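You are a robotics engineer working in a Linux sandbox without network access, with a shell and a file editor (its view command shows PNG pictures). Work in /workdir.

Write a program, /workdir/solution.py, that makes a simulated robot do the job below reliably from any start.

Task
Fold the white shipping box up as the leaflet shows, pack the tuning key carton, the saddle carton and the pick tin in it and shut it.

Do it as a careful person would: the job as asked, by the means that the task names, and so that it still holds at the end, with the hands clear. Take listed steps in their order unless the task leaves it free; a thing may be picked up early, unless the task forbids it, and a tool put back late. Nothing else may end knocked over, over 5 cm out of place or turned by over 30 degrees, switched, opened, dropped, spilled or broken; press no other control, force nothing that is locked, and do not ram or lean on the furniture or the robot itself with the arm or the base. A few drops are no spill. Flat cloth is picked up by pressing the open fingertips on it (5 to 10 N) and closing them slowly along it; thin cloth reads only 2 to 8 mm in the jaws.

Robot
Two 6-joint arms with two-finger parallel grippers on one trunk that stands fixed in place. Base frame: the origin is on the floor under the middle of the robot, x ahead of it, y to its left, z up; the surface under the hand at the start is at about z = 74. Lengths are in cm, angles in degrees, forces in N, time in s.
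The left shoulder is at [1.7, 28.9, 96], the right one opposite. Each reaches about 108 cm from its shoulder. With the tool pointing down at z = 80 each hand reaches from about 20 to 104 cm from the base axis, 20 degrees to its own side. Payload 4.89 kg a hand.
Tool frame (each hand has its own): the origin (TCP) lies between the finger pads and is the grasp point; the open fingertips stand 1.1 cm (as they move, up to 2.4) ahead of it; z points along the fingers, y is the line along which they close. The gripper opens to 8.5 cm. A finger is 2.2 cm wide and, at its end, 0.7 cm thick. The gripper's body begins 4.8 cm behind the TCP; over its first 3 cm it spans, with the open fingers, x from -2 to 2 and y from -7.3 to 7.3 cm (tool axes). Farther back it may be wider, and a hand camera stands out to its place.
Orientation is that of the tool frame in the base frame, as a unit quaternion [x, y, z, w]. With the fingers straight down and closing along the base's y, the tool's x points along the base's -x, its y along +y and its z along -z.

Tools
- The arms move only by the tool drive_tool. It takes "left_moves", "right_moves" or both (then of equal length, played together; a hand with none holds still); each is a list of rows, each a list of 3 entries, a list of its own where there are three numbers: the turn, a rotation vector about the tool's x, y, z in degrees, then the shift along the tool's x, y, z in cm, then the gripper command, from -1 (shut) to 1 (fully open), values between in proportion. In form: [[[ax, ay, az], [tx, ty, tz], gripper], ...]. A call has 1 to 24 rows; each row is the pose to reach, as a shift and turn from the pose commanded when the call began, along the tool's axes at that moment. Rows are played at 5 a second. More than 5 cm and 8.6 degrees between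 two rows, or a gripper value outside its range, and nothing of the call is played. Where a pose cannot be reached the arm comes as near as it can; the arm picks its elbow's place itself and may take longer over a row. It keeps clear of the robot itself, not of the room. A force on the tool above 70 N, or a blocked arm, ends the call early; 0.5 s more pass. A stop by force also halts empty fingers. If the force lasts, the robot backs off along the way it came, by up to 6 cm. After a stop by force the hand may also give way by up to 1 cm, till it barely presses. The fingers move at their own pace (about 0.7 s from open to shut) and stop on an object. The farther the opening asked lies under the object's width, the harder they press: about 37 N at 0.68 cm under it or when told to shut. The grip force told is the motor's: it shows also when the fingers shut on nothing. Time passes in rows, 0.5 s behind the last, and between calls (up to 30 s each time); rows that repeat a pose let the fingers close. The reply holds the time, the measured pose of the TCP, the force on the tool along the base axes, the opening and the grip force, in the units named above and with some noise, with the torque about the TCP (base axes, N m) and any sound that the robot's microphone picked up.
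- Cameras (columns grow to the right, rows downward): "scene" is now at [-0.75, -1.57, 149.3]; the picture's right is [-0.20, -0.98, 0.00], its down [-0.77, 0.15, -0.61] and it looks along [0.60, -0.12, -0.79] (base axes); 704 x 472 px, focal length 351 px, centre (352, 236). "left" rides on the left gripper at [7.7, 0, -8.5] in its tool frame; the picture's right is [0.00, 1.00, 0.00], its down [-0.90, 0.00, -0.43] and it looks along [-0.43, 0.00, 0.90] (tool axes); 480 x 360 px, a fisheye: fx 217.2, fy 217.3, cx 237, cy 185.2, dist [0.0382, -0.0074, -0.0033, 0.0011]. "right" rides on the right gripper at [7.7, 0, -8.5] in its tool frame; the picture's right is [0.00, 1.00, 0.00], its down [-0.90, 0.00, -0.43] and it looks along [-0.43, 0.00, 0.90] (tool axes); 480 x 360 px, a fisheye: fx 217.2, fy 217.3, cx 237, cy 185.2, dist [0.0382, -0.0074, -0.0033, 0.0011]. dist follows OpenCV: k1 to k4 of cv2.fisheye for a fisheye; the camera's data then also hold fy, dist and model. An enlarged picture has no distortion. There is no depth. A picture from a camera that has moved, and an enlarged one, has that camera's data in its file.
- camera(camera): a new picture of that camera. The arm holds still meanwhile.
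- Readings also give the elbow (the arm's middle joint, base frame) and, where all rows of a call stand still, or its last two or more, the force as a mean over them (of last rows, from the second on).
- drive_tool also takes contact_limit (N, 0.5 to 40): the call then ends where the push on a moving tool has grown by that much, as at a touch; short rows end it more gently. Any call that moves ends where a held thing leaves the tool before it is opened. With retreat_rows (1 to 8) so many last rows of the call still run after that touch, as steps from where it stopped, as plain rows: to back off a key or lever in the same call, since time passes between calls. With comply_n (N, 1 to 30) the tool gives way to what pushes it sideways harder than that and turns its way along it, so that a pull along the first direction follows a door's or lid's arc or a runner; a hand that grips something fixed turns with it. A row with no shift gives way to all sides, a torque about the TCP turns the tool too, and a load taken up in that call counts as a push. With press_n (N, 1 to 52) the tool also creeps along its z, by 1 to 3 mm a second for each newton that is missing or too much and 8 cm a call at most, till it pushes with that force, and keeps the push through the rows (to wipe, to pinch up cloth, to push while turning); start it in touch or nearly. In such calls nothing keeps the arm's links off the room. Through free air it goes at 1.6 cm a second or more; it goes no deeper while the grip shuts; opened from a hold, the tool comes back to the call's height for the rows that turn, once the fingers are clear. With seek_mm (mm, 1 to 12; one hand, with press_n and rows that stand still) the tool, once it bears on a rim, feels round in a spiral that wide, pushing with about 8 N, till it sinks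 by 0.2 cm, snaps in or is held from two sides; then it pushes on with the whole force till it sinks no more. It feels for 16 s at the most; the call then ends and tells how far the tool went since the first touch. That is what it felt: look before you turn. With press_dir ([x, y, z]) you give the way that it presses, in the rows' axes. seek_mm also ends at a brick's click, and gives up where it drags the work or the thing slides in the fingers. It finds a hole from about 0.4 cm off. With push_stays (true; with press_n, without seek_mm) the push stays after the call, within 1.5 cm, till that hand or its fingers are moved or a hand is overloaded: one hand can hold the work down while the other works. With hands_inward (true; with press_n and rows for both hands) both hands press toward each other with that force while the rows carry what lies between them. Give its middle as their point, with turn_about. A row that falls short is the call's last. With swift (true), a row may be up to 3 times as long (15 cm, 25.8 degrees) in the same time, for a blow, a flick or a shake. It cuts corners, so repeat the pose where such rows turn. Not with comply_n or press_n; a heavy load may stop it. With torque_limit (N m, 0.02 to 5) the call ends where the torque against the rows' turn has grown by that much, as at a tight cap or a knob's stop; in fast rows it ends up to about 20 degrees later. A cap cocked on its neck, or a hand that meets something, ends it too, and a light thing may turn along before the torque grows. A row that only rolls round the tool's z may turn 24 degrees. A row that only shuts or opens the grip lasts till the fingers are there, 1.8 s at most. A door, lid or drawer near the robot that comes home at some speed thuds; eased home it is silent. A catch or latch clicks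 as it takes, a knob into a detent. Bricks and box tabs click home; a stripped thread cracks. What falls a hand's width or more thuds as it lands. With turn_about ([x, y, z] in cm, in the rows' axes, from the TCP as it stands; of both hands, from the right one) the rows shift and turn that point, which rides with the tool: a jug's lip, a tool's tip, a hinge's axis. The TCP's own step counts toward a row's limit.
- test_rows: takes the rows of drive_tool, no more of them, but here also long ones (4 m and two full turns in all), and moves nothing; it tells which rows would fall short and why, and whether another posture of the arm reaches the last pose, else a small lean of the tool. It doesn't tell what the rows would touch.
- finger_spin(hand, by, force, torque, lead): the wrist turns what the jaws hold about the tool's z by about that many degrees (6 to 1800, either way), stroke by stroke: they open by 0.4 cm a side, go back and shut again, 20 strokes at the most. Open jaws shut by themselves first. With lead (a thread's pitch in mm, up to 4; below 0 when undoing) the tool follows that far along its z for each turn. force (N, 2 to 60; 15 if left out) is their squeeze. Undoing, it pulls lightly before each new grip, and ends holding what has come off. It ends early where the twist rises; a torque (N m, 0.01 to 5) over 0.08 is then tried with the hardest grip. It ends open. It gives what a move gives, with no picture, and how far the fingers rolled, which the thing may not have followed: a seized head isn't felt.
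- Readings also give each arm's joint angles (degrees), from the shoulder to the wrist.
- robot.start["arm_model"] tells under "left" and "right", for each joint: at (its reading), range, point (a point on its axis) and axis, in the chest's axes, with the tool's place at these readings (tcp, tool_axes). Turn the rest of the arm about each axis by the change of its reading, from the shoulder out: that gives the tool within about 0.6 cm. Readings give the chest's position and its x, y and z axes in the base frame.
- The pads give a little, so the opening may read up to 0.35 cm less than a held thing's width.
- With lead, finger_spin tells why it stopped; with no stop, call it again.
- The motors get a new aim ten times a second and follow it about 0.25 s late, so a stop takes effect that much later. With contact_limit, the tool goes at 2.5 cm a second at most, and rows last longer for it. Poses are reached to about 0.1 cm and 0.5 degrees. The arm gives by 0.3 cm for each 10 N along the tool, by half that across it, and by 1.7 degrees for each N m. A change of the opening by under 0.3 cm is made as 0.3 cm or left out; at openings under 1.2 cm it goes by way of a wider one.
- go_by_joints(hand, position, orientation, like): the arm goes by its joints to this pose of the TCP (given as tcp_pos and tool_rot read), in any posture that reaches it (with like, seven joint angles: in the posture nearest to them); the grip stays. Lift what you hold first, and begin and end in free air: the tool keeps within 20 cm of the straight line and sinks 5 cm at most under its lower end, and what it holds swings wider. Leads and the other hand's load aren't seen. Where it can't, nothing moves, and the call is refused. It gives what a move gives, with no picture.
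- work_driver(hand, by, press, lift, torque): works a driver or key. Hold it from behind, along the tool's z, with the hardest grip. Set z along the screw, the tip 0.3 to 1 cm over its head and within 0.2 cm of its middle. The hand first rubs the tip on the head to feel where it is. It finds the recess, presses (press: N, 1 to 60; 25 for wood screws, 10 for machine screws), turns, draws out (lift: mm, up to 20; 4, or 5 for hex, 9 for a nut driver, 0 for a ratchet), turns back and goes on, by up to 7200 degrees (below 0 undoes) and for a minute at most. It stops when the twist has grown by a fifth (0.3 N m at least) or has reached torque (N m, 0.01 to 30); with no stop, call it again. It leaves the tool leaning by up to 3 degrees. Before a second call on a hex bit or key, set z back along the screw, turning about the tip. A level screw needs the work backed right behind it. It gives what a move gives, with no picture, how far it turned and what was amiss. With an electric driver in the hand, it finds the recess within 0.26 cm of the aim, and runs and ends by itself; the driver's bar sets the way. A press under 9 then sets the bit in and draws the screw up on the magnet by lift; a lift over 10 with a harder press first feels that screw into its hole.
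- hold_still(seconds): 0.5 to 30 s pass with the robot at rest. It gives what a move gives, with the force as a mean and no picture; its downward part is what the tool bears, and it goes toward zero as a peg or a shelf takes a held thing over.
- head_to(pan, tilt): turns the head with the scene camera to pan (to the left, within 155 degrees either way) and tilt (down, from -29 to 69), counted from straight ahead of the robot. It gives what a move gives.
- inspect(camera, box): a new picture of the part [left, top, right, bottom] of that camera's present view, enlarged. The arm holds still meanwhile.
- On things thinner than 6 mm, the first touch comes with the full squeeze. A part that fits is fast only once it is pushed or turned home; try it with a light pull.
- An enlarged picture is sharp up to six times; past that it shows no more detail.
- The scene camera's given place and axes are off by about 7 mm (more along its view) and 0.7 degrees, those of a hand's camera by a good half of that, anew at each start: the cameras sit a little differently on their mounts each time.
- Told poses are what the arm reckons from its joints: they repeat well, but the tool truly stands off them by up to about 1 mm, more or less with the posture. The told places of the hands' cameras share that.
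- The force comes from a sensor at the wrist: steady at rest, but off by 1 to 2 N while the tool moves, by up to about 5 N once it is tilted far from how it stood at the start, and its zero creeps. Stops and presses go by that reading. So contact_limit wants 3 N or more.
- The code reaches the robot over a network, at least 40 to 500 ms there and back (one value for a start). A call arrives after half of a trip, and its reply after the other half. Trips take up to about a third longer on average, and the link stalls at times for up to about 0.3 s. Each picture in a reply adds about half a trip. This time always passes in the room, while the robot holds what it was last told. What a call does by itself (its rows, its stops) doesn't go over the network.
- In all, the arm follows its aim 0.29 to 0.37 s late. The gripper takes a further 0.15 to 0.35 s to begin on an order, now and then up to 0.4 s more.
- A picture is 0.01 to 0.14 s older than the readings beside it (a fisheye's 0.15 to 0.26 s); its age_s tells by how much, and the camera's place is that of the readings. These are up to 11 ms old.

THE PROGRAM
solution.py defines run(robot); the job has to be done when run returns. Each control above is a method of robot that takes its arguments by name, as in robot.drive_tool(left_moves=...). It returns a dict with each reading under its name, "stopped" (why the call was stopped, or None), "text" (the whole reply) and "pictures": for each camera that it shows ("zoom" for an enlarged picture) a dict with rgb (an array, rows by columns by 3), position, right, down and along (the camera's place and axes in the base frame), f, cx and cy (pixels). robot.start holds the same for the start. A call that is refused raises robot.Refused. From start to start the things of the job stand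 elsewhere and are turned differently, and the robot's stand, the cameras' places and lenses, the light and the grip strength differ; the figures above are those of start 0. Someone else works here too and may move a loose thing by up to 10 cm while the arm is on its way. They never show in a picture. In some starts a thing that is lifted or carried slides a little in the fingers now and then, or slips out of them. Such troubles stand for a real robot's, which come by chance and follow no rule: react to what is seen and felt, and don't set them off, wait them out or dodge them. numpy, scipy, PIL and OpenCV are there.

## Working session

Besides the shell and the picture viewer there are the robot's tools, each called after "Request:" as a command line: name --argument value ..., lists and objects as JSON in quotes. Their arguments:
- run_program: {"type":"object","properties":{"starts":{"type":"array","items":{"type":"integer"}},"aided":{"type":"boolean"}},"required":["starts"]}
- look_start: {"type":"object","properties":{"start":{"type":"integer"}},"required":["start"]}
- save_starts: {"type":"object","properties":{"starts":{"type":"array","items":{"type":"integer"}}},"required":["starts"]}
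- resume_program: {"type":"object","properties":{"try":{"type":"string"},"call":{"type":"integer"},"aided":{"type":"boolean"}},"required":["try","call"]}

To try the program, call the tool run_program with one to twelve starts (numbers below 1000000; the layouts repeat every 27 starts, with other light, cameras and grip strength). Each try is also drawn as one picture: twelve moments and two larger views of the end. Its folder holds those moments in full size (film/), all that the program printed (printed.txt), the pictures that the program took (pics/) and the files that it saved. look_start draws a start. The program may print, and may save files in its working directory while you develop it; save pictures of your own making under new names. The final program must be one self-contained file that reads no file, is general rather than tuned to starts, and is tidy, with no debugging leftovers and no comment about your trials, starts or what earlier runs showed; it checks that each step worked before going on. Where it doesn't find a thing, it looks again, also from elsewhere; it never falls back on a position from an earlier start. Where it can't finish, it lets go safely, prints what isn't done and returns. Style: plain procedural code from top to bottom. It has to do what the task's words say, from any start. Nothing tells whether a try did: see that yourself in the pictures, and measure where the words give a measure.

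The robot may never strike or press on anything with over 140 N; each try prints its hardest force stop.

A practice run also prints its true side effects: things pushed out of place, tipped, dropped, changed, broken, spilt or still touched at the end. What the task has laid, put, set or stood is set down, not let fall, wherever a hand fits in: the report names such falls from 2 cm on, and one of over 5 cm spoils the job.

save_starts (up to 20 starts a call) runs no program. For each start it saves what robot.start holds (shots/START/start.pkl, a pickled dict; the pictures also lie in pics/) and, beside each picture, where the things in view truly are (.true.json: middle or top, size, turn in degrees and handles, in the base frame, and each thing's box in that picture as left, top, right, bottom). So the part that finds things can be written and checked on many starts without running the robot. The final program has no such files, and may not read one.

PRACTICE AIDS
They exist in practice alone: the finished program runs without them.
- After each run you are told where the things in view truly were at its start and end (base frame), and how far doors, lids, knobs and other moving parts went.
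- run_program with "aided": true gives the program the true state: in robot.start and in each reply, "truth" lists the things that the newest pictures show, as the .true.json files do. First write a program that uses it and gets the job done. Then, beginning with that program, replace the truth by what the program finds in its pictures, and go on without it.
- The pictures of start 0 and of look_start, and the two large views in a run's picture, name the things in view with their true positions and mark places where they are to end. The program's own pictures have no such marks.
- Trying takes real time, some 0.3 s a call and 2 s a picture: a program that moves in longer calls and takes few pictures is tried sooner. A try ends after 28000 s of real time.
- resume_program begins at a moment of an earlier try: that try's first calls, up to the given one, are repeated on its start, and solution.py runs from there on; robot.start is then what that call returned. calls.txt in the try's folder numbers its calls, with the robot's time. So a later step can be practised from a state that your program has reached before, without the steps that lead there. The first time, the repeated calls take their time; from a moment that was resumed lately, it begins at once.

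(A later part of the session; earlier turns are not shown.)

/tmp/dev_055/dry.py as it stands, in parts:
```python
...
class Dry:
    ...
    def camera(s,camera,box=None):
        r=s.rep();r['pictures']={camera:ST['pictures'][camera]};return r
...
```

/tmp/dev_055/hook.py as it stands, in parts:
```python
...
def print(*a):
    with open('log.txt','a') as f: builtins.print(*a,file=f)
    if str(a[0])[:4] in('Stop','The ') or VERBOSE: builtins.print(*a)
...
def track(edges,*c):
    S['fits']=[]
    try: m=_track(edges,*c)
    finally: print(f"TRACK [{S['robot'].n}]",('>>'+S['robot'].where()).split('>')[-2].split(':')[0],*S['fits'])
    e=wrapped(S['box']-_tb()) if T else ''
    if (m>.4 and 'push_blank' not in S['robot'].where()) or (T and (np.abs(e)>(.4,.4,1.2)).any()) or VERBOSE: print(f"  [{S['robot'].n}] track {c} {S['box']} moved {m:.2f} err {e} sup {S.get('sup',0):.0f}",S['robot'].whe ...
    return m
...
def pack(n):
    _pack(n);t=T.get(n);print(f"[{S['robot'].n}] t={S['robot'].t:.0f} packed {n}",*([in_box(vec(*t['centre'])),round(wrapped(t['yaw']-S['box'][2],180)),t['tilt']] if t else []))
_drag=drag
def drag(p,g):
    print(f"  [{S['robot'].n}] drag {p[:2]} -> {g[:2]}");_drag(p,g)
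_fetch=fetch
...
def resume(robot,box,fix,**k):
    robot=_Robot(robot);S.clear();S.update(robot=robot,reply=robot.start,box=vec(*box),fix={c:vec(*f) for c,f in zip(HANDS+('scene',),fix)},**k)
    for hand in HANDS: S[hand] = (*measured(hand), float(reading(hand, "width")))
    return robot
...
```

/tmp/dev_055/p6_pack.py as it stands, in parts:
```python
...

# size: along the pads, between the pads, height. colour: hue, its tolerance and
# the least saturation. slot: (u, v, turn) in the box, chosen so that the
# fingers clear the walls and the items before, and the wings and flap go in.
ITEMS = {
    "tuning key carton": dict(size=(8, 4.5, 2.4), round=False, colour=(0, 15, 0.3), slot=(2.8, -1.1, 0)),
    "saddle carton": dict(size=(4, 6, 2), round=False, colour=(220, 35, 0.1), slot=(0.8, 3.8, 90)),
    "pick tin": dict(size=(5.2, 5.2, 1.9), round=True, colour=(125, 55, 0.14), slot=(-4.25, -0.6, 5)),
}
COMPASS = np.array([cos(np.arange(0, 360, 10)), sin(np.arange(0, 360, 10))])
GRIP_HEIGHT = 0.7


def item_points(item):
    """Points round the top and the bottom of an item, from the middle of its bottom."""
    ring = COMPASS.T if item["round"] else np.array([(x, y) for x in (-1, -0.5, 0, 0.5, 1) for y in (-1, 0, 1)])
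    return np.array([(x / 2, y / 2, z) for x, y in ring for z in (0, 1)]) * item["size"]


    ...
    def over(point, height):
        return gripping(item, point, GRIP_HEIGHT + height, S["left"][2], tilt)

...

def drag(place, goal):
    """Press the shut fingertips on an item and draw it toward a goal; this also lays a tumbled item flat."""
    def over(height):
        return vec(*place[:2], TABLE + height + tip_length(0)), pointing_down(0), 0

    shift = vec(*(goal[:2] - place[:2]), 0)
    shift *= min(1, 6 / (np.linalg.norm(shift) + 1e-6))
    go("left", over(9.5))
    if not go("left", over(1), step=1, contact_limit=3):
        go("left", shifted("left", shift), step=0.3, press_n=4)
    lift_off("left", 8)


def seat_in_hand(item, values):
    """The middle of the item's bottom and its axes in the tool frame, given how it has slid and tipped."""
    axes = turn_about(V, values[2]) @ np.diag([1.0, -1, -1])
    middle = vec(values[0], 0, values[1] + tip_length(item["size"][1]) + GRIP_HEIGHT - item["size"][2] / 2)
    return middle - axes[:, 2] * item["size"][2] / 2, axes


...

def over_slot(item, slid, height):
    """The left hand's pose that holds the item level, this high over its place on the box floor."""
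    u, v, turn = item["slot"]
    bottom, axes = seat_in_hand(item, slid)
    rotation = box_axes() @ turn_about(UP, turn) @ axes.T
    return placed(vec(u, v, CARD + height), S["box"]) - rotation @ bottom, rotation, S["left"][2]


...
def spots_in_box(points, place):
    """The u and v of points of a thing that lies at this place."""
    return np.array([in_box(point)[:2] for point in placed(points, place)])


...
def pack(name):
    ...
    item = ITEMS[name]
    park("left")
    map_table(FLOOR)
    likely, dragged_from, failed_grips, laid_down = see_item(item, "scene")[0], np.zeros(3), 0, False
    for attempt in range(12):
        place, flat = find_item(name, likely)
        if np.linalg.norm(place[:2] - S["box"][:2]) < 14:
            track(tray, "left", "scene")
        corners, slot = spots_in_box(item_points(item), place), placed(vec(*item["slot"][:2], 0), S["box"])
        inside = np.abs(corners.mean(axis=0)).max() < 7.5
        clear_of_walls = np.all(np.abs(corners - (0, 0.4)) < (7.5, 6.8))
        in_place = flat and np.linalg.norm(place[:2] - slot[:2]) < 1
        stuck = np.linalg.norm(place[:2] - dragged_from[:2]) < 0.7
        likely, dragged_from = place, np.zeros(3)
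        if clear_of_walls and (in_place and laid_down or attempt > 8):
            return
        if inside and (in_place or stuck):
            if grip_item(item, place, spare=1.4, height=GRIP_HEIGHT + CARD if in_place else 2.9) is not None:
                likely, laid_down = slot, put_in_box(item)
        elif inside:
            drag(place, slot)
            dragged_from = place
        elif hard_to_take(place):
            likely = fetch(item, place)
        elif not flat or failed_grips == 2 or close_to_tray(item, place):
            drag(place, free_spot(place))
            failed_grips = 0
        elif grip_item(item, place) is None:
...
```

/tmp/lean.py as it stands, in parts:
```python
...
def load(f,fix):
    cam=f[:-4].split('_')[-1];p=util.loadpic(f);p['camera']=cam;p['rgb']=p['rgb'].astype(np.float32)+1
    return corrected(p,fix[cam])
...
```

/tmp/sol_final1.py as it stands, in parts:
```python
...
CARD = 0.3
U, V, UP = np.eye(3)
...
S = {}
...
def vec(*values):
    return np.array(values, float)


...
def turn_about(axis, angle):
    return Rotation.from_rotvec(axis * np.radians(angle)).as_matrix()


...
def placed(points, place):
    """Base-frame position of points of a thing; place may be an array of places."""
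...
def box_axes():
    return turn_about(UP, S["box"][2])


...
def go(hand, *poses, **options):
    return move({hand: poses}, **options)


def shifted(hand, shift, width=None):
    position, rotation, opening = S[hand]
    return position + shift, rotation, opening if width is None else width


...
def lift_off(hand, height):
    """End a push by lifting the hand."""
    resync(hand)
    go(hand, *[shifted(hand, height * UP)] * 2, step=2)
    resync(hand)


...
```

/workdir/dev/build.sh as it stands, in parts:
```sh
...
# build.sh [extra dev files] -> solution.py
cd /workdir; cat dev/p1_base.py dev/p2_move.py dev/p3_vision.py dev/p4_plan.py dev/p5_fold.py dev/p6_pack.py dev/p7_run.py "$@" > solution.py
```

View /tmp/a.png

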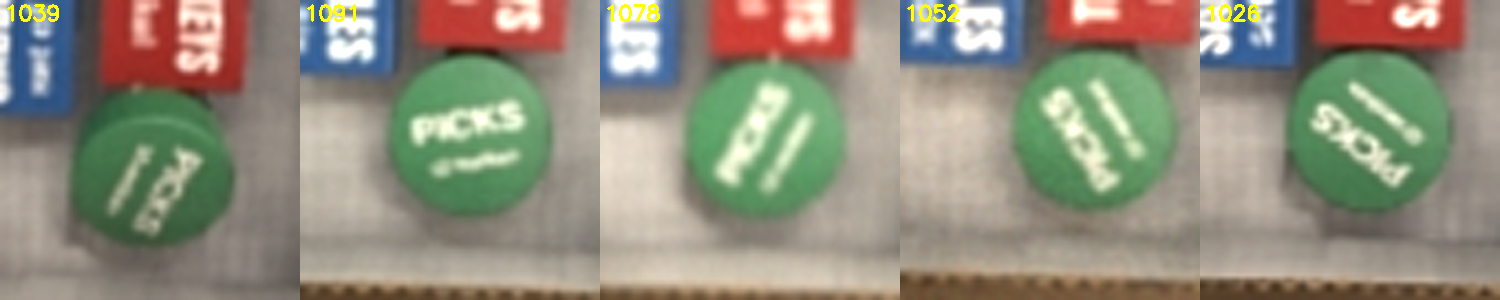

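```bash
cd /workdir && python3 - <<'E'
p='dev/p6_pack.py';s=open(p).read()
def rep(a,b):
    global s
    assert s.count(a)==1,a
    s=s.replace(a,b)
i,j=s.index('# size: along the pads'),s.index('COMPASS =')
s=s[:i]+'''# size: along the pads, between the pads, height. colour: hue, its tolerance and
# the least saturation. slot: (u, v, turn) in the box, chosen so that the
# fingers clear the walls and the items before, and the wings and flap go in.
# aside: the (u, v) by which an item is lowered off its slot to pass its neighbours.
ITEMS = {
    "tuning key carton": dict(size=(8, 4.5, 2.4), round=False, colour=(0, 15, 0.3),
                              slot=(2.8, -1.1, 0), aside=(-0.3, 0)),
    "saddle carton": dict(size=(4, 6, 2), round=False, colour=(220, 35, 0.1),
                          slot=(0.8, 3.8, 90), aside=(0, 0.25)),
    "pick tin": dict(size=(5.2, 5.2, 1.9), round=True, colour=(125, 55, 0.14),
                     slot=(-4.25, -0.6, 5), aside=(-0.6, 0)),
}
'''+s[j:]
rep('''def drag(place, goal):
    """Press the shut fingertips on an item and draw it toward a goal; this also lays a tumbled item flat."""
''','''def drag(place, goal, lowest=1.0):
    """Press the shut fingertips on an item and draw it toward a goal; this also lays a tumbled item flat.

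    Gives False if the fingertips came down to the lowest height without meeting it.
    """
''')
rep('''    if not go("left", over(1), step=1, contact_limit=3):
        go("left", shifted("left", shift), step=0.3, press_n=4)
    lift_off("left", 8)
''','''    met = not go("left", over(lowest), step=1, contact_limit=3)
    if met:
        go("left", shifted("left", shift), step=0.3, press_n=4)
    lift_off("left", 8)
    return met
''')
rep('''def over_slot(item, slid, height):
    """The left hand's pose that holds the item level, this high over its place on the box floor."""
    u, v, turn = item["slot"]
    bottom, axes = seat_in_hand(item, slid)
    rotation = box_axes() @ turn_about(UP, turn) @ axes.T
    return placed(vec(u, v, CARD + height), S["box"]) - rotation @ bottom, rotation, S["left"][2]
''','''def slot_point(item, height):
    """The point this high over an item's place on the box floor; from higher up, the way there is set aside."""
    u, v = np.add(item["slot"][:2], item["aside"] if height > 1 else 0)
    return placed(vec(u, v, CARD + height), S["box"])


def over_slot(item, slid, height):
    """The left hand's pose that holds the item level, this high over its place on the box floor."""
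    bottom, axes = seat_in_hand(item, slid)
    rotation = box_axes() @ turn_about(UP, item["slot"][2]) @ axes.T
    return slot_point(item, height) - rotation @ bottom, rotation, S["left"][2]
''')
rep('''        corners, slot = spots_in_box(item_points(item), place), placed(vec(*item["slot"][:2], 0), S["box"])
''','''        corners, slot = spots_in_box(item_points(item), place), slot_point(item, 0)
''')
rep('''        if clear_of_walls and (in_place and laid_down or attempt > 8):
            return
        if inside and (in_place or stuck):
''','''        if clear_of_walls and (in_place and laid_down or attempt > 8):
            propped = drag(place, slot_point(item, 2), lowest=CARD + item["size"][2] + 0.45)
            if not propped:
                return
        elif inside and (in_place or stuck):
''')
open(p,'w').write(s)
h=open('dev/hook.py').read()
h=h.replace('''def drag(p,g):
    print(f"  [{S['robot'].n}] drag {p[:2]} -> {g[:2]}");_drag(p,g)''','''def drag(p,g,**k):
    r=_drag(p,g,**k);print(f"  [{S['robot'].n}] {'pat' if k else 'drag'} {p[:2]} -> {g[:2]} met={r}");return r''')
open('dev/hook.py','w').write(h)
E
grep -n "" runs/056_start1039/calls.txt | sed -n '332,385p' | awk '{printf "%s %s; ",$1,$4}' | sed -E 's/[0-9]+://g'; python3 - <<'E'
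import pickle,numpy as np
np.set_printoptions(precision=2,suppress=True)
print(pickle.load(open('/tmp/cal_056_start1039','rb')))
E
```

```text
332 drive_tool; 333 drive_tool; 334 drive_tool; 335 hold_still; 336 camera; 337 hold_still; 338 camera; 339 camera; 340 drive_tool; 341 camera; 342 hold_still; 343 camera; 344 drive_tool; 345 hold_still; 346 camera; 347 drive_tool; 348 hold_still; 349 camera; 350 drive_tool; 351 hold_still; 352 camera; 353 drive_tool; 354 drive_tool; 355 drive_tool; 356 hold_still; 357 camera; 358 drive_tool; 359 hold_still; 360 camera; 361 drive_tool; 362 hold_still; 363 camera; 364 camera; 365 hold_still; 366 camera; 367 drive_tool; 368 drive_tool; 369 hold_still; 370 camera; 371 drive_tool; 372 drive_tool; 373 drive_tool; 374 drive_tool; 375 drive_tool; 376 hold_still; 377 camera; 378 hold_still; 379 camera; 380 camera; 381 drive_tool; 382 hold_still; 383 camera; 384 camera; 385 drive_tool; {'left': array([-0.31, -0.22, -0.92, -0.09,  0.7 , -0.2 ]), 'right': array([ 0.16, -0.02, -0.03,  0.13, -0.01, -0.33]), 'scene': array([-0.23,  0.49,  0.26, -0.49, -0.19, -0.14])}
```

```bash
cd /workdir; ls; ls dev; cat dev/build.sh; cat dev/p6_pack.py
```

```text
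dev
pics
runs
shots
solution.py
start0
build.sh
dry.py
dry2.py
e.py
hook.py
lib.py
mk.sh
old_p4_drag.py
p1_base.py
p2_move.py
p3_vision.py
p4_plan.py
p5_fold.py
p6_pack.py
p7_run.py
steps.py
steps_033.py
tile.py
util.py
#!/bin/sh
# build.sh [extra dev files] -> solution.py
cd /workdir; cat dev/p1_base.py dev/p2_move.py dev/p3_vision.py dev/p4_plan.py dev/p5_fold.py dev/p6_pack.py dev/p7_run.py "$@" > solution.py
# ---------------------------------------------------------------- packing

# size: along the pads, between the pads, height. colour: hue, its tolerance and
# the least saturation. slot: (u, v, turn) in the box, chosen so that the
# fingers clear the walls and the items before, and the wings and flap go in.
# aside: the (u, v) by which an item is lowered off its slot to pass its neighbours.
ITEMS = {
    "tuning key carton": dict(size=(8, 4.5, 2.4), round=False, colour=(0, 15, 0.3),
                              slot=(2.8, -1.1, 0), aside=(-0.3, 0)),
    "saddle carton": dict(size=(4, 6, 2), round=False, colour=(220, 35, 0.1),
                          slot=(0.8, 3.8, 90), aside=(0, 0.25)),
    "pick tin": dict(size=(5.2, 5.2, 1.9), round=True, colour=(125, 55, 0.14),
                     slot=(-4.25, -0.6, 5), aside=(-0.6, 0)),
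}
COMPASS = np.array([cos(np.arange(0, 360, 10)), sin(np.arange(0, 360, 10))])
GRIP_HEIGHT = 0.7


def item_points(item):
    """Points round the top and the bottom of an item, from the middle of its bottom."""
    ring = COMPASS.T if item["round"] else np.array([(x, y) for x in (-1, -0.5, 0, 0.5, 1) for y in (-1, 0, 1)])
    return np.array([(x / 2, y / 2, z) for x, y in ring for z in (0, 1)]) * item["size"]


def coloured(rgb, item):
    wanted, tolerance, least = item["colour"]
    hue, saturation, value = cv2.split(cv2.cvtColor(rgb, cv2.COLOR_RGB2HSV))
    return (np.abs(wrapped(hue - wanted)) < tolerance) & ((saturation - least) * value > 4)


def fit_item(picture, item, points_at, guesses, pull=0):
    """Fit points_at(parameters) to each patch of the item's colour: [(miss in cm, parameters)], best first.

    pull draws the parameters toward zero.
    """
    mask = coloured(cv2.GaussianBlur(picture["rgb"], (0, 0), 0.6), item).astype(np.uint8)
    contours, _ = cv2.findContours(cv2.morphologyEx(mask, cv2.MORPH_CLOSE, np.ones((3, 3), np.uint8)),
                                   cv2.RETR_EXTERNAL, cv2.CHAIN_APPROX_SIMPLE)
    fits = []
    for contour in contours:
        if cv2.contourArea(cv2.convexHull(contour)) < 40:
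            continue
        extent = (contour[:, 0] @ COMPASS).max(0) + 0.4

        def misses(values):
            return np.r_[(project(picture, points_at(values)) @ COMPASS).max(0) - extent, pull * values]

        for guess in guesses:
            result = least_squares(misses, guess, max_nfev=25)
            distance = np.linalg.norm(points_at(result.x).mean(0) - picture["position"])
            fits.append((np.sqrt(np.mean(result.fun ** 2)) * distance / picture["f"], result.x))
    return sorted(fits, key=lambda fit: fit[0])


def see_item(item, camera):
    """The place of an item, or None if the camera does not show it, and whether it looks like lying flat."""
    wait(0.5)
    picture, points = take(camera), item_points(item)
    middle = picture["position"] + picture["along"] * (TABLE - picture["position"][2]) / picture["along"][2]
    guesses = [vec(*middle[:2], yaw) for yaw in ((0,) if item["round"] else (0, 60, 120))]
    for miss, place in fit_item(picture, item, lambda place: placed(points, place), guesses):
        if miss < 1.6 and 22 < place[0] < 112 and -42 < place[1] < S["left edge"] + 1:
            return place, miss < 0.4
    return None, False


def look_down(item, spot):
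    rise("left", 20)
    go("left", (vec(min(spot[0] + 4, 80), spot[1], TABLE + 24), pointing_down(0), 8.5))
    return see_item(item, "left")


def find_item(name, likely):
    """Look for an item with the left hand: where it is likely to be, then over several parts of the table."""
    for spot in ([] if likely is None else [likely]) + [(45, 5), (72, 12), (68, -15), (40, -15), (76, 22)]:
        place, flat = look_down(ITEMS[name], spot)
        if place is not None and np.linalg.norm(place[:2] - spot[:2]) > 4:
            place, flat = look_down(ITEMS[name], place)
        if place is not None:
            return place, flat
    raise Trouble(f"the {name} is not to be seen")


def hard_to_take(places):
    """Whether the upright left hand cannot reach these places or would brush the leaflet there."""
    return (spare_reach("left", places) < 2) | (room("from large things", places) < 10)


def free_spot(place):
    """A place near this one where there is room round an item and it is easy to take."""
    spots = place_grid(np.arange(40, 85.0), np.arange(-20, 25.0), [place[2]])
    free = np.minimum(room("clear", spots), np.linalg.norm(spots[:, :2] - S["box"][:2], axis=1) - 13)
    return spots[np.argmax(np.minimum(free, 6) - 0.08 * np.linalg.norm(spots - place, axis=1)
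                           - 10 * hard_to_take(spots + (3, -1, 0)))]


def gripping(item, place, height, width, tilt):
    """The left hand's pose at an item, the fingertips this high. A tilted hand leans toward its shoulder."""
    if tilt:
        yaw = -30 if item["round"] else np.clip(wrapped(place[2] + 35, 180) - 35, -65, -15)
    else:
        yaw = 0 if item["round"] else wrapped(place[2] - 10, 180) + 10
    rotation = pointing_down(yaw) @ turn_about(V, -tilt)
    return vec(*place[:2], TABLE + height) - rotation[:, 2] * tip_length(item["size"][1]), rotation, width


def item_held():
    """Whether something keeps the left jaws from closing to the opening asked."""
    return reading("left", "width") > S["left"][2] + 0.15


def grip_item(item, place, tilt=0, spare=2.2, height=GRIP_HEIGHT):
    """Grip an item gently, after two closer looks at it. Gives where it lies, or None."""
    width = item["size"][1]
    wide = min(width + spare, 8.5)
    for above, limit in ((11, 6), (6.5, 1.5)):
        go("left", gripping(item, place, above, wide, tilt))
        seen, _ = see_item(item, "left")
        if seen is None or np.linalg.norm(seen[:2] - place[:2]) > limit:
            return None
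        place = vec(*seen[:2], place[2] + wrapped(seen[2] - place[2], 180))
    go("left", gripping(item, place, 6.5, wide, tilt))
    if go("left", gripping(item, place, height, wide, tilt), step=1, contact_limit=4):
        go("left", *[gripping(item, place, height, width - 0.35, tilt)] * 4)
        if item_held():
            return place
    go("left", *[shifted("left", 0, wide)] * 3, shifted("left", 8 * UP, wide), step=2)
    return None


def carry(*poses, **options):
    return go("left", *poses, carrying=True, **options) and item_held()


def carry_to(pose):
    """Carry an item straight back before going sideways, so that it does not cut the leaflet's corner."""
    position = S["left"][0]
    return carry((vec(pose[0][0], position[1], pose[0][2]), *pose[1:]), pose, step=3)


def set_down(item, pose_at):
    """Lower the item by pose_at(height) until it touches and let it go. Gives whether it was held till then."""
    if carry(pose_at(0.5), step=0.5, contact_limit=4):
        carry(pose_at(-1.2), step=0.12, contact_limit=3)
    held, loose = item_held(), item["size"][1] + 0.7
    go("left", *[shifted("left", 0, loose)] * 4, shifted("left", 9 * UP, loose), step=1.5)
    return held


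def fetch(item, place):
    """Take an item with the hand leaning back and set it down on a free spot. Gives where it should now be."""
    along, across, height = item["size"]
    if abs(wrapped(place[2] + 35, 180)) > 45 + 2 * (along - across):
        item, place = dict(item, size=(across, along, height)), place + (0, 0, 90)
    tilt = np.clip(10 - 2 * spare_reach("left", place), 25, 35)
    gripped = grip_item(item, place, tilt)
    if gripped is None:
        return place
    spot = free_spot(gripped)

    def over(point, height):
        return gripping(item, point, GRIP_HEIGHT + height, S["left"][2], tilt)

    if carry(over(gripped, 3.5), step=2) and carry_to(over(spot, 3.5)):
        set_down(item, lambda height: over(spot, height))
    return spot


def drag(place, goal, lowest=1.0):
    """Press the shut fingertips on an item and draw it toward a goal; this also lays a tumbled item flat.

    Gives False if the fingertips came down to the lowest height without meeting it.
    """
    def over(height):
        return vec(*place[:2], TABLE + height + tip_length(0)), pointing_down(0), 0

    shift = vec(*(goal[:2] - place[:2]), 0)
    shift *= min(1, 6 / (np.linalg.norm(shift) + 1e-6))
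    go("left", over(9.5))
    met = not go("left", over(lowest), step=1, contact_limit=3)
    if met:
        go("left", shifted("left", shift), step=0.3, press_n=4)
    lift_off("left", 8)
    return met


def seat_in_hand(item, values):
    """The middle of the item's bottom and its axes in the tool frame, given how it has slid and tipped."""
    axes = turn_about(V, values[2]) @ np.diag([1.0, -1, -1])
    middle = vec(values[0], 0, values[1] + tip_length(item["size"][1]) + GRIP_HEIGHT - item["size"][2] / 2)
    return middle - axes[:, 2] * item["size"][2] / 2, axes


def see_in_hand(item):
    """How far the item has slid along the tool's x and z and tipped about its y, or None."""
    def points_at(values):
        bottom, axes = seat_in_hand(item, values)
        return position + (bottom + item_points(item) @ axes.T) @ rotation.T

    wait(0.5)
    position, rotation = measured("left")
    fits = fit_item(take("left"), item, points_at, [np.zeros(3)], pull=vec(0, 0, 1))
    if fits and fits[0][0] < 0.3 and np.all(np.abs(fits[0][1]) < (3.5, 2.5, 60)):
        return fits[0][1]
    return None


def slot_point(item, height):
    """The point this high over an item's place on the box floor; from higher up, the way there is set aside."""
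    u, v = np.add(item["slot"][:2], item["aside"] if height > 1 else 0)
    return placed(vec(u, v, CARD + height), S["box"])


def over_slot(item, slid, height):
    """The left hand's pose that holds the item level, this high over its place on the box floor."""
    bottom, axes = seat_in_hand(item, slid)
    rotation = box_axes() @ turn_about(UP, item["slot"][2]) @ axes.T
    return slot_point(item, height) - rotation @ bottom, rotation, S["left"][2]


def put_in_box(item):
    """Take the gripped item to its place, watching how it sits in the fingers. Gives False if it slipped out."""
    def slid_by(last):
        now = see_in_hand(item)
        return last if now is None else now - (0 if gripped is None else gripped)

    gripped = see_in_hand(item)
    if not carry(shifted("left", 7 * UP), step=2):
        return False
    slid = slid_by(np.zeros(3))
    if not carry_to(over_slot(item, slid, 6.5)):
        return False
    track(tray, "left", "scene")
    slid = slid_by(slid)
    if carry(over_slot(item, slid, 6.5)) and carry(over_slot(item, slid, 2.8), step=1, contact_limit=4):
        slid = slid_by(slid)
    return item_held() and set_down(item, lambda height: over_slot(item, slid, height))


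def spots_in_box(points, place):
    """The u and v of points of a thing that lies at this place."""
    return np.array([in_box(point)[:2] for point in placed(points, place)])


def close_to_tray(item, place):
    """Whether the open fingers would come down on the tray's wall if they took the item here."""
    fingers = vec((0, 1, 0), (0, -1, 0)) * (item["size"][1] / 2 + 4)
    spots = spots_in_box(fingers, place * (1, 1, not item["round"]))
    return np.abs(spots).max(axis=1).min() < 9.3


def pack(name):
    """Bring an item to its place in the box, looking at it anew after each move."""
    item = ITEMS[name]
    park("left")
    map_table(FLOOR)
    likely, dragged_from, failed_grips, laid_down = see_item(item, "scene")[0], np.zeros(3), 0, False
    for attempt in range(12):
        place, flat = find_item(name, likely)
        if np.linalg.norm(place[:2] - S["box"][:2]) < 14:
            track(tray, "left", "scene")
        corners, slot = spots_in_box(item_points(item), place), slot_point(item, 0)
        inside = np.abs(corners.mean(axis=0)).max() < 7.5
        clear_of_walls = np.all(np.abs(corners - (0, 0.4)) < (7.5, 6.8))
        in_place = flat and np.linalg.norm(place[:2] - slot[:2]) < 1
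        stuck = np.linalg.norm(place[:2] - dragged_from[:2]) < 0.7
        likely, dragged_from = place, np.zeros(3)
        if clear_of_walls and (in_place and laid_down or attempt > 8):
            propped = drag(place, slot_point(item, 2), lowest=CARD + item["size"][2] + 0.45)
            if not propped:
                return
        elif inside and (in_place or stuck):
            if grip_item(item, place, spare=1.4, height=GRIP_HEIGHT + CARD if in_place else 2.9) is not None:
                likely, laid_down = slot, put_in_box(item)
        elif inside:
            drag(place, slot)
            dragged_from = place
        elif hard_to_take(place):
            likely = fetch(item, place)
        elif not flat or failed_grips == 2 or close_to_tray(item, place):
            drag(place, free_spot(place))
            failed_grips = 0
        elif grip_item(item, place) is None:
            failed_grips += 1
        else:
            likely, laid_down = slot, put_in_box(item)
    raise Trouble(f"the {name} does not come to lie in the box")


# ---------------------------------------------------------------- shutting

def straddling(lid, back=0.0):
    """The open hand with one finger behind the back wall and the other on the lid, or this far back from there."""
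    rear, width = vec(0, 8, 3.9), 8.4
    for tilt in np.arange(60, 0, -0.1):
        front = rear + width * rising(180 - tilt)
        if min((front + out * rising(180 - tilt) + up * rising(90 - tilt) - lid_hinge(90)) @ rising(lid)
               for out, up in ((0, 0), (0.3, 0), (0.72, 0.6))) < CARD / 2:
            break
    return at((rear + front) / 2 + back * V, lean(V, tilt, U), width)


def bring_lid_over():
    """Swing the lid most of the way down with the right hand, while the left keeps the tray from sliding."""
    rotation = lean(-V, 40, U)
    approach("left", (0, -7.05, 10), rotation, 0, tray, "scene")
    go("left", at((0, -7.05, 6.2), rotation), step=2)
    press("left", 12, push_stays=True)
    pushing = lean(V, 45, U)
    swing = [push_point(vec(0, 7.65, CARD / 2), V, 19.6, pushing, a, 2) for a in np.linspace(24, 88, 18)]
    go("right", at(swing[0] + (0, 6, 16), pushing), at(swing[0] + (0, 5, 3), pushing))
    go("right", *[at(point, pushing) for point in swing])
    go("right", straddling(45, 4), straddling(45), step=0.7)
    resync("left")
    go("left", shifted("left", 2 * UP), at((0, -11.5, 8), rotation), step=1)
    resync("left")
    rotation = lean(-V, 50, U)
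    go("left", at((0, -11.5, 3.5), rotation), at((0, -8, 3.5), rotation), step=0.7)
    wings_in = go("right", *[straddling(a) for a in np.linspace(45, 66, 12)], contact_limit=12)
    go("left", at((0, -12, 4.5), rotation), at((0, -12, 9), rotation), step=1)
    return wings_in


def tuck_flap():
    """Guide the flap behind the front wall as the lid comes down, further inward each time it catches."""
    rotation = lean(-V, 50, U)

    def guiding(flap):
        across = rising(246 + flap)
        return at(flap_hinge(88, 68) + 3.3 * rising(156 + flap)
                  - across * (CARD / 2 + tip_reach(rotation, across)), rotation)

    for inward in (0, 0.25, 0.5):
        track(tray, "left", "scene")
        go("right", straddling(66), step=0.3)
        go("left", *[guiding(a) for a in np.linspace(30, 104, 16)])
        lids = np.linspace(66, 78, 12)
        tips = [(0, np.interp(a, [66, 73, 78], [-5.95, -6.2, -6.5]) + inward, np.interp(a, [66, 72], [8.1, 6.6]))
                for a in lids]
        tucked = move({"right": [straddling(a) for a in lids], "left": [at(tip, rotation) for tip in tips]},
                      contact_limit=8)
        if not tucked:
            go("right", straddling(66), step=0.3)
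        go("left", at((0, -12, 9), rotation), step=1)
        if tucked:
            return True
    return False


def shut_lid():
    """Shut the lid, hold it down while its crease settles and let it go."""
    if bring_lid_over() and tuck_flap():
        go("right", *[straddling(a) for a in np.linspace(78, 89, 12)], contact_limit=15)
        wait(10)
    back = box_axes() @ V
    go("right", shifted("right", back + UP), shifted("right", 12 * back + 14 * UP), step=1)
    return is_shut()


def is_shut():
    """Whether the lid stays down: it hides all items and, seen aslant, does not stand out past the far wall."""
    go("left", at((0, -12, 16), lean(V, 0, U), 8.5))
    park("right")
    go("left", at((6, 0, 14), lean(V, 0, U), 8.5))
    wait(5)
    track(tray, "left", "scene")
    picture = take("left")
    far = outline([(8.1, -7), (8.1, -2)], z=5.45)
    far = far[len(far) // 2:]
    top = project(picture, placed(place_grid(np.arange(-6, 6.1, 0.5), np.arange(-6, 6.1, 0.5), [CARD]), S["box"]))
    colours = np.dstack([channel(picture, i, top) for i in range(3)])
    showing = sum(coloured(colours, item).mean() for item in ITEMS.values())
    return showing < 0.03 and edge_score(picture, placed(far, S["box"]), 0.7) > 0.5 * len(far)
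```

```bash
cd /workdir; cat dev/hook.py; cat dev/e.py; cat dev/p7_run.py
```

```text
# ======== DEV HOOK ========
np.set_printoptions(precision=2,suppress=True,linewidth=220)
T={}
import builtins
def print(*a):
    with open('log.txt','a') as f: builtins.print(*a,file=f)
    if str(a[0])[:4] in('Stop','The ') or VERBOSE: builtins.print(*a)
def _note(r):
    for t in r.get('truth',[]): T[t['name'].replace('white shipping box','').strip() or 'box']=dict(t,time=r.get('time_s',getattr(S.get('robot'),'t',0)))
class _Robot:
    def __init__(s,r): s.r=r;s.start=r.start;s.Refused=r.Refused;s.n=0;s.t=0;_note(r.start)
    def __getattr__(s,n):
        def f(**k):
            r=getattr(s.r,n)(**k);s.n+=1;_note(r);s.t=r.get('time_s',s.t)
            x=[l for l in r['text'].split('\n') if 'heard' in l.lower() or 'short' in l.lower()]
            if x or (r['stopped'] and not('contact_limit' in k and 'as was asked' in r['stopped'] and s.quiet())): print(f'    [{s.n}] {(r["stopped"] or "")[:90]}',*[l[:100] for l in x],s.where())
            return r
        return f
    def where(s):
        import traceback
        return '>'.join(f'{f.name}:{f.lineno}' for f in traceback.extract_stack() if 'solution' in f.filename and f.name[0]!='_' and f.name not in('move','go','run','persist','f','where'))
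    def quiet(s): return 'pad_by_edge' in s.where() or 'set_down' in s.where() or '>drag' in s.where()
def _tb(): return vec(*T['box']['centre'][:2],T['box']['yaw']) if 'box' in T else None
def _angles(*names): return ' '.join(f"{k}={t['now']:.0f}" for k,t in T.items() if 'now' in t and abs(t['now'])>.8 and any(n in k for n in names) and t['time']>S['robot'].t-1.5)
_track=track
def track(edges,*c):
    S['fits']=[]
    try: m=_track(edges,*c)
    finally: print(f"TRACK [{S['robot'].n}]",('>>'+S['robot'].where()).split('>')[-2].split(':')[0],*S['fits'])
    e=wrapped(S['box']-_tb()) if T else ''
    if (m>.4 and 'push_blank' not in S['robot'].where()) or (T and (np.abs(e)>(.4,.4,1.2)).any()) or VERBOSE: print(f"  [{S['robot'].n}] track {c} {S['box']} moved {m:.2f} err {e} sup {S.get('sup',0):.0f}",S['robot'].where().split('>')[-2:-1])
    return m
_fit_box=fit_box
def fit_box(*a):
    r=_fit_box(*a);S['sup']=r[2];S.setdefault('fits',[]).append(f'{apart(r[0],S.get("box",r[0])):.1f}/{r[1]}/{r[2]:.0f}');return r
_persist=persist
def persist(what,step,*a):
    def _step(*a):
        S.pop('note',None);ok=step(*a);names={'side':['side'],'ear':['ear'],'front wall':['wall','side'],'tabs':['wall'],'lid':['lid','back wall'],'shutting':['wall','side'],'wing':['lid','back wall'],'flap':['lid','back wall']}
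        n=[x for k,v in names.items() if k in what for x in v]
        if T and n: S['robot'].camera(camera='scene')
        print(f"[{S['robot'].n}] t={S['robot'].t:.0f} {what}{a if 'holding' not in what else ''}: {ok} {S.get('note','')}",_angles(*n))
        if T and 'packing' in what: t=T[a[0]];print('    in box',in_box(vec(*t['centre'])),wrapped(t['yaw']-S['box'][2],180),t['tilt'])
        return ok
    _persist(what,_step,*a)
_cal=calibrate_cameras
def calibrate_cameras():
    _cal();print(f"[{S['robot'].n}] calibrated",S['box'],wrapped(S['box']-_tb()) if T else '',*S['fix'].values())
_push=push_blank
def push_blank(p,n):
    a=S['box'].copy();e=a
    for _ in range(n): e=pushed(e,p)[0]
    _push(p,n);print(f"  [{S['robot'].n}] push {p} {n}: {a} -> {S['box']} model {e} m={work_margin(S['box']):.1f}")
_see=see_item
def see_item(item,c):
    p,fl=_see(item,c);n=[k for k in ITEMS if ITEMS[k]['colour']==item['colour']][0]
    if 'grip_item' not in S['robot'].where() or p is None: print(f"  [{S['robot'].n}] see {n[:3]} {c} {p if p is None else np.round(p,1)} {'' if fl else 'NOTFLAT'}",*([np.round(p[:2]-T[n]['centre'][:2],1),'z',T[n]['centre'][2],'t',T[n]['tilt']] if T and p is not None and n in T else []))
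    return p,fl
_pack=pack
def pack(n):
    _pack(n);t=T.get(n);print(f"[{S['robot'].n}] t={S['robot'].t:.0f} packed {n}",*([in_box(vec(*t['centre'])),round(wrapped(t['yaw']-S['box'][2],180)),t['tilt']] if t else []))
_drag=drag
def drag(p,g,**k):
    r=_drag(p,g,**k);print(f"  [{S['robot'].n}] {'pat' if k else 'drag'} {p[:2]} -> {g[:2]} met={r}");return r
_fetch=fetch
def fetch(i,p):
    r=_fetch(i,p);print(f"  [{S['robot'].n}] fetch {p} -> {r}");return r
_shut=shut_lid
def shut_lid():
    r=_shut();print(f"[{S['robot'].n}] t={S['robot'].t:.0f} shut {r} {S.get('note')}",_angles('lid','back wall'));return r
_seat=see_in_hand
def see_in_hand(item):
    r=_seat(item)
    if r is None or (np.abs(r-(-.2,.4,1))>(.4,.5,4)).any(): print(f"  [{S['robot'].n}] in hand {r} w={reading('left','width')} f={reading('left','gripper_force')}")
    return r
_fc=force_change
def force_change(h,b):
    S['note']=r=round(float(_fc(h,b)),2);return r
def resume(robot,box,fix,**k):
    robot=_Robot(robot);S.clear();S.update(robot=robot,reply=robot.start,box=vec(*box),fix={c:vec(*f) for c,f in zip(HANDS+('scene',),fix)},**k)
    for hand in HANDS: S[hand] = (*measured(hand), float(reading(hand, "width")))
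    return robot
_run=run
VERBOSE=False
def run(robot): _run(_Robot(robot))
DROP={1:-7.0,0:-8.0,2:-6.6}
_carry_to=carry_to
def carry_to(pose):
    k=CUR[0]
    if 'put_in_box' in S['robot'].where() and k in DROP:
        v=DROP.pop(k);p=in_box(pose[0]);q=placed(vec(p[0],v,p[2]),S['box'])
        _carry_to((q,*pose[1:]));go('left',*[shifted('left',0,8.5)]*4);S['left']=(*S['left'][:2],8.5);print('  dropped');return False
    return _carry_to(pose)
CUR=[0]
def run(robot):
    robot=resume(robot,(54,-18.1,178),[[-0.23,0.21,-0.5,0.07,-0.05,-0.2],[0.35,-0.06,0.37,0.21,0.06,-0.05],[0.1,-0.34,-0.01,0.03,-0.26,-0.27]])
    park('right')
    for n in ITEMS:
        CUR[0]=ITEMS[n]['colour'][0];pack(n)
    shut_lid()
# ---------------------------------------------------------------- the job

def survey():
    move({hand: [shifted(hand, UP * max(0, 100 - S[hand][0][2])), (vec(*PARKED[hand]), pointing_down(0), 8.5)]
          for hand in HANDS})
    calibrate_cameras()
    map_table(np.concatenate([FRONT, FLOOR]), SIDES, WINGS, FLAP)


def fold_tray():
    fold_sides()
    fold_ears()
    persist("folding the front wall", fold_front)
    persist("pressing the tabs home", click_tabs)


def pack_items():
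    park("right")
    for name in ITEMS:
        pack(name)


def shut_box():
    if not shut_lid():
        raise Trouble("the lid does not stay down")


def let_go():
    """Set down an item that is still held, open both hands and lift them clear."""
    for hand in HANDS:
        try:
            resync(hand)
            if hand == "left" and item_held() and reading(hand, "width") > 3:
                go(hand, shifted(hand, UP * (TABLE - S[hand][0][2])), step=0.5, contact_limit=4)
            width = min(float(reading(hand, "width")) + 1.5, 8.5)
            go(hand, *[shifted(hand, 0, width)] * 3)
            rise(hand, 24)
        except (Trouble, S["robot"].Refused) as trouble:
            print(f"The {hand} hand could not be lifted clear: {trouble}.")


def run(robot):
    S.clear()
    S.update(robot=robot, reply=robot.start)
    for hand in HANDS:
        S[hand] = (*measured(hand), float(reading(hand, "width")))
    steps = [("find the box", survey), ("fold the tray", fold_tray), ("fold the lid", fold_lid),
             ("pack the items", pack_items), ("shut the box", shut_box)]
    try:
        while steps:
            steps[0][1]()
            steps.pop(0)
        print("The box is folded, packed and shut.")
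    except (Trouble, robot.Refused, ValueError, cv2.error) as trouble:
        print(f"Stopped: {trouble}. Not done: {', '.join(name for name, _ in steps)}.")
    let_go()
```

```bash
cd /workdir; cat > dev/e.py <<'EOF'

VERBOSE=True
_over_slot=over_slot
FORCE=[1]
def over_slot(item,slid,height):
    if FORCE[0]:
        item=dict(item,slot=(item['slot'][0]+0.7,*item['slot'][1:]),aside=(0,0))
    return _over_slot(item,slid,height)
_put=put_in_box
def put_in_box(item):
    r=_put(item);FORCE[0]=0;print('put',r);return r
def run(robot):
    robot=resume(robot,(54.0,-17.0,178),[[-.31,-.22,-.92,-.09,.7,-.2],[.16,-.02,-.03,.13,-.01,-.33],[-.23,.49,.26,-.49,-.19,-.14]])
    track(tray,'left','scene')
    pack('pick tin')
    robot.camera(camera='left')
EOF
dev/build.sh dev/hook.py dev/e.py; python3 -c "import ast;ast.parse(open('solution.py').read())"; sed -n 372,384p runs/056_start1039/calls.txt | cut -c1-200; cat dev/p2_move.py
```

```text
372 666.0 s drive_tool
373 669.2 s drive_tool
374 670.4 s drive_tool
375 671.6 s drive_tool
376 672.8 s hold_still
377 673.0 s camera
378 674.4 s hold_still
379 674.6 s camera
380 674.9 s camera
381 677.5 s drive_tool
382 678.7 s hold_still
383 678.9 s camera
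384 679.2 s camera
# ---------------------------------------------------------------- moving the hands

FINGERTIP = vec(*[(sx * x, sy * y, z) for x, y, z in ((0.8, 0.3, 0), (1.1, 0.3, -0.3), (0.65, 0.72, -0.6))
                  for sx in (-1, 1) for sy in (-1, 1)])


def reading(hand, name):
    return np.array(S["reply"][f"{hand}_{name}"], float)


def measured(hand):
    return reading(hand, "tcp_pos"), Rotation.from_quat(reading(hand, "tool_rot")).as_matrix()


def force_change(hand, before):
    return np.linalg.norm(reading(hand, "contact_force") - before)


def resync(hand):
    S[hand] = (*measured(hand), S[hand][2])


def wait(seconds):
    S["reply"] = S["robot"].hold_still(seconds=seconds)


def split_rows(paths, step, turn):
    """Cut the hands' paths into rows of at most step cm and turn degrees, played together."""
    rows, last = [], {hand: S[hand] for hand in paths}
    for poses in zip(*paths.values()):
        goal = dict(zip(paths, poses))
        count = int(np.ceil(max(max(np.linalg.norm(goal[hand][0] - last[hand][0]) / step,
                                    angle_between(last[hand][1], goal[hand][1]) / turn, 0.5)
                                for hand in paths) - 1e-6))
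        for share in np.arange(1, count + 1) / count:
            rows.append({})
            for hand in paths:
                (p0, r0, w0), (p1, r1, w1) = last[hand], goal[hand]
                part = Rotation.from_rotvec(share * Rotation.from_matrix(r0.T @ r1).as_rotvec())
                rows[-1][hand] = (p0 + share * (p1 - p0), r0 @ part.as_matrix(), w0 + share * (w1 - w0))
        last = goal
    return rows


def tool_row(start, pose):
    turn = Rotation.from_matrix(start[1].T @ pose[1]).as_rotvec(degrees=True)
    return [turn.tolist(), (start[1].T @ (pose[0] - start[0])).tolist(),
            float(np.clip(pose[2] / 4.25 - 1, -1, 1))]


def move(paths, step=4.0, turn=8.0, carrying=False, **options):
    """Drive hands through lists of poses. Gives False if a touch or a lost load ended it early."""
    rows = split_rows(paths, step, turn)
    while rows:
        count = 0
        while count < min(24, len(rows)) and all(angle_between(S[hand][1], pose[1]) < 160
                                                 for hand, pose in rows[count].items()):
            count += 1
        part, rows = rows[:count], rows[count:]
        moves = {f"{hand}_moves": [tool_row(S[hand], row[hand]) for row in part] for hand in paths}
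        S["reply"] = S["robot"].drive_tool(**moves, **options)
        S.update(part[-1])
        stopped = S["reply"]["stopped"]
        for hand in paths:
            position, rotation = measured(hand)
            miss = max(np.linalg.norm(position - S[hand][0]), angle_between(rotation, S[hand][1]) / 5)
            loaded = np.linalg.norm(reading(hand, "contact_force")) > 7
            short = f"{hand} hand out of reach" in S["reply"]["text"]
            if stopped or short or "press_n" in options or (miss > 0.3 and not loaded):
                resync(hand)
            if miss > 2.5 and not stopped and "press_n" not in options:
                raise Trouble(f"the {hand} hand cannot get to where it is needed")
        if stopped and "held thing" in stopped and not carrying:
            row = re.search(r"row (\d+)", stopped)
            rows = part[int(row[1]) - 1 if row else -1:] + rows
            rows = split_rows({hand: [row[hand] for row in rows] for hand in paths}, step, turn)
        elif stopped and ("held thing" in stopped or "contact_limit" in options):
            return False
        elif stopped:
            raise Trouble(stopped)
    return True


def go(hand, *poses, **options):
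    return move({hand: poses}, **options)


def shifted(hand, shift, width=None):
    position, rotation, opening = S[hand]
    return position + shift, rotation, opening if width is None else width


def spare_reach(hand, points):
    """How much farther than these points the hand can go while it stands upright near the table."""
    return 97 - np.linalg.norm(points[..., :2] - REACH_CENTRE[hand], axis=-1)


def in_reach(hand, point, spare):
    """The point, drawn in toward the robot until the hand has this much reach to spare."""
    return point + vec(*(REACH_CENTRE[hand] - point[:2]), 0) * max(0, spare - spare_reach(hand, point)) / 97


def rise(hand, height):
    """Lift the hand until its TCP is at least this high over the table."""
    position, rotation, width = S[hand]
    if position[2] < TABLE + height - 0.3:
        go(hand, (in_reach(hand, vec(*position[:2], TABLE + height), 6), rotation, width))


def pointing_down(yaw):
    """Fingers down; at yaw 0 they close along y and the camera is on the robot's side."""
    return turn_about(UP, yaw) @ np.diag([-1.0, 1, -1])


def park(hand):
    rise(hand, 22)
    go(hand, (vec(*PARKED[hand]), pointing_down(0), S[hand][2]))


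def tip_length(width):
    """How far the fingertips stand ahead of the TCP at this opening."""
    return np.sqrt(5.75 ** 2 - (width / 2 - 0.57) ** 2) - 3.3


def tip_reach(rotation, direction):
    """How far the shut fingertips stand out from their middle in this direction."""
    return np.max(FINGERTIP @ rotation.T @ direction)


def lean(toward, angle, camera):
    """Tool axes in the box frame: leaning from upright toward a side, the camera on another."""
    z = -toward * sin(angle) - UP * cos(angle)
    x = camera - z * (camera @ z)
    x = x / np.linalg.norm(x)
    return np.column_stack([x, np.cross(z, x), z])


def at(point, rotation, width=0.0, finger=0):
    """The pose with the fingertips' middle, or the pad of finger +1 or -1, at a box-frame point."""
    rotation = box_axes() @ rotation
    tip = vec(0, finger * width / 2, tip_length(width))
    return placed(vec(*point), S["box"]) - rotation @ tip, rotation, width


def tip_now(hand, finger=0):
    position, rotation = measured(hand)
    width = S[hand][2]
    return in_box(position + rotation @ vec(0, finger * width / 2, tip_length(width)))


def press(hand, force, direction=-UP, rows=4, **options):
    """Push along a box-frame direction from where the hand is."""
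    direction = S[hand][1].T @ box_axes() @ direction
    go(hand, *[S[hand]] * rows, press_n=force, press_dir=direction.tolist(), **options)


def lift_off(hand, height):
    """End a push by lifting the hand."""
    resync(hand)
    go(hand, *[shifted(hand, height * UP)] * 2, step=2)
    resync(hand)
```

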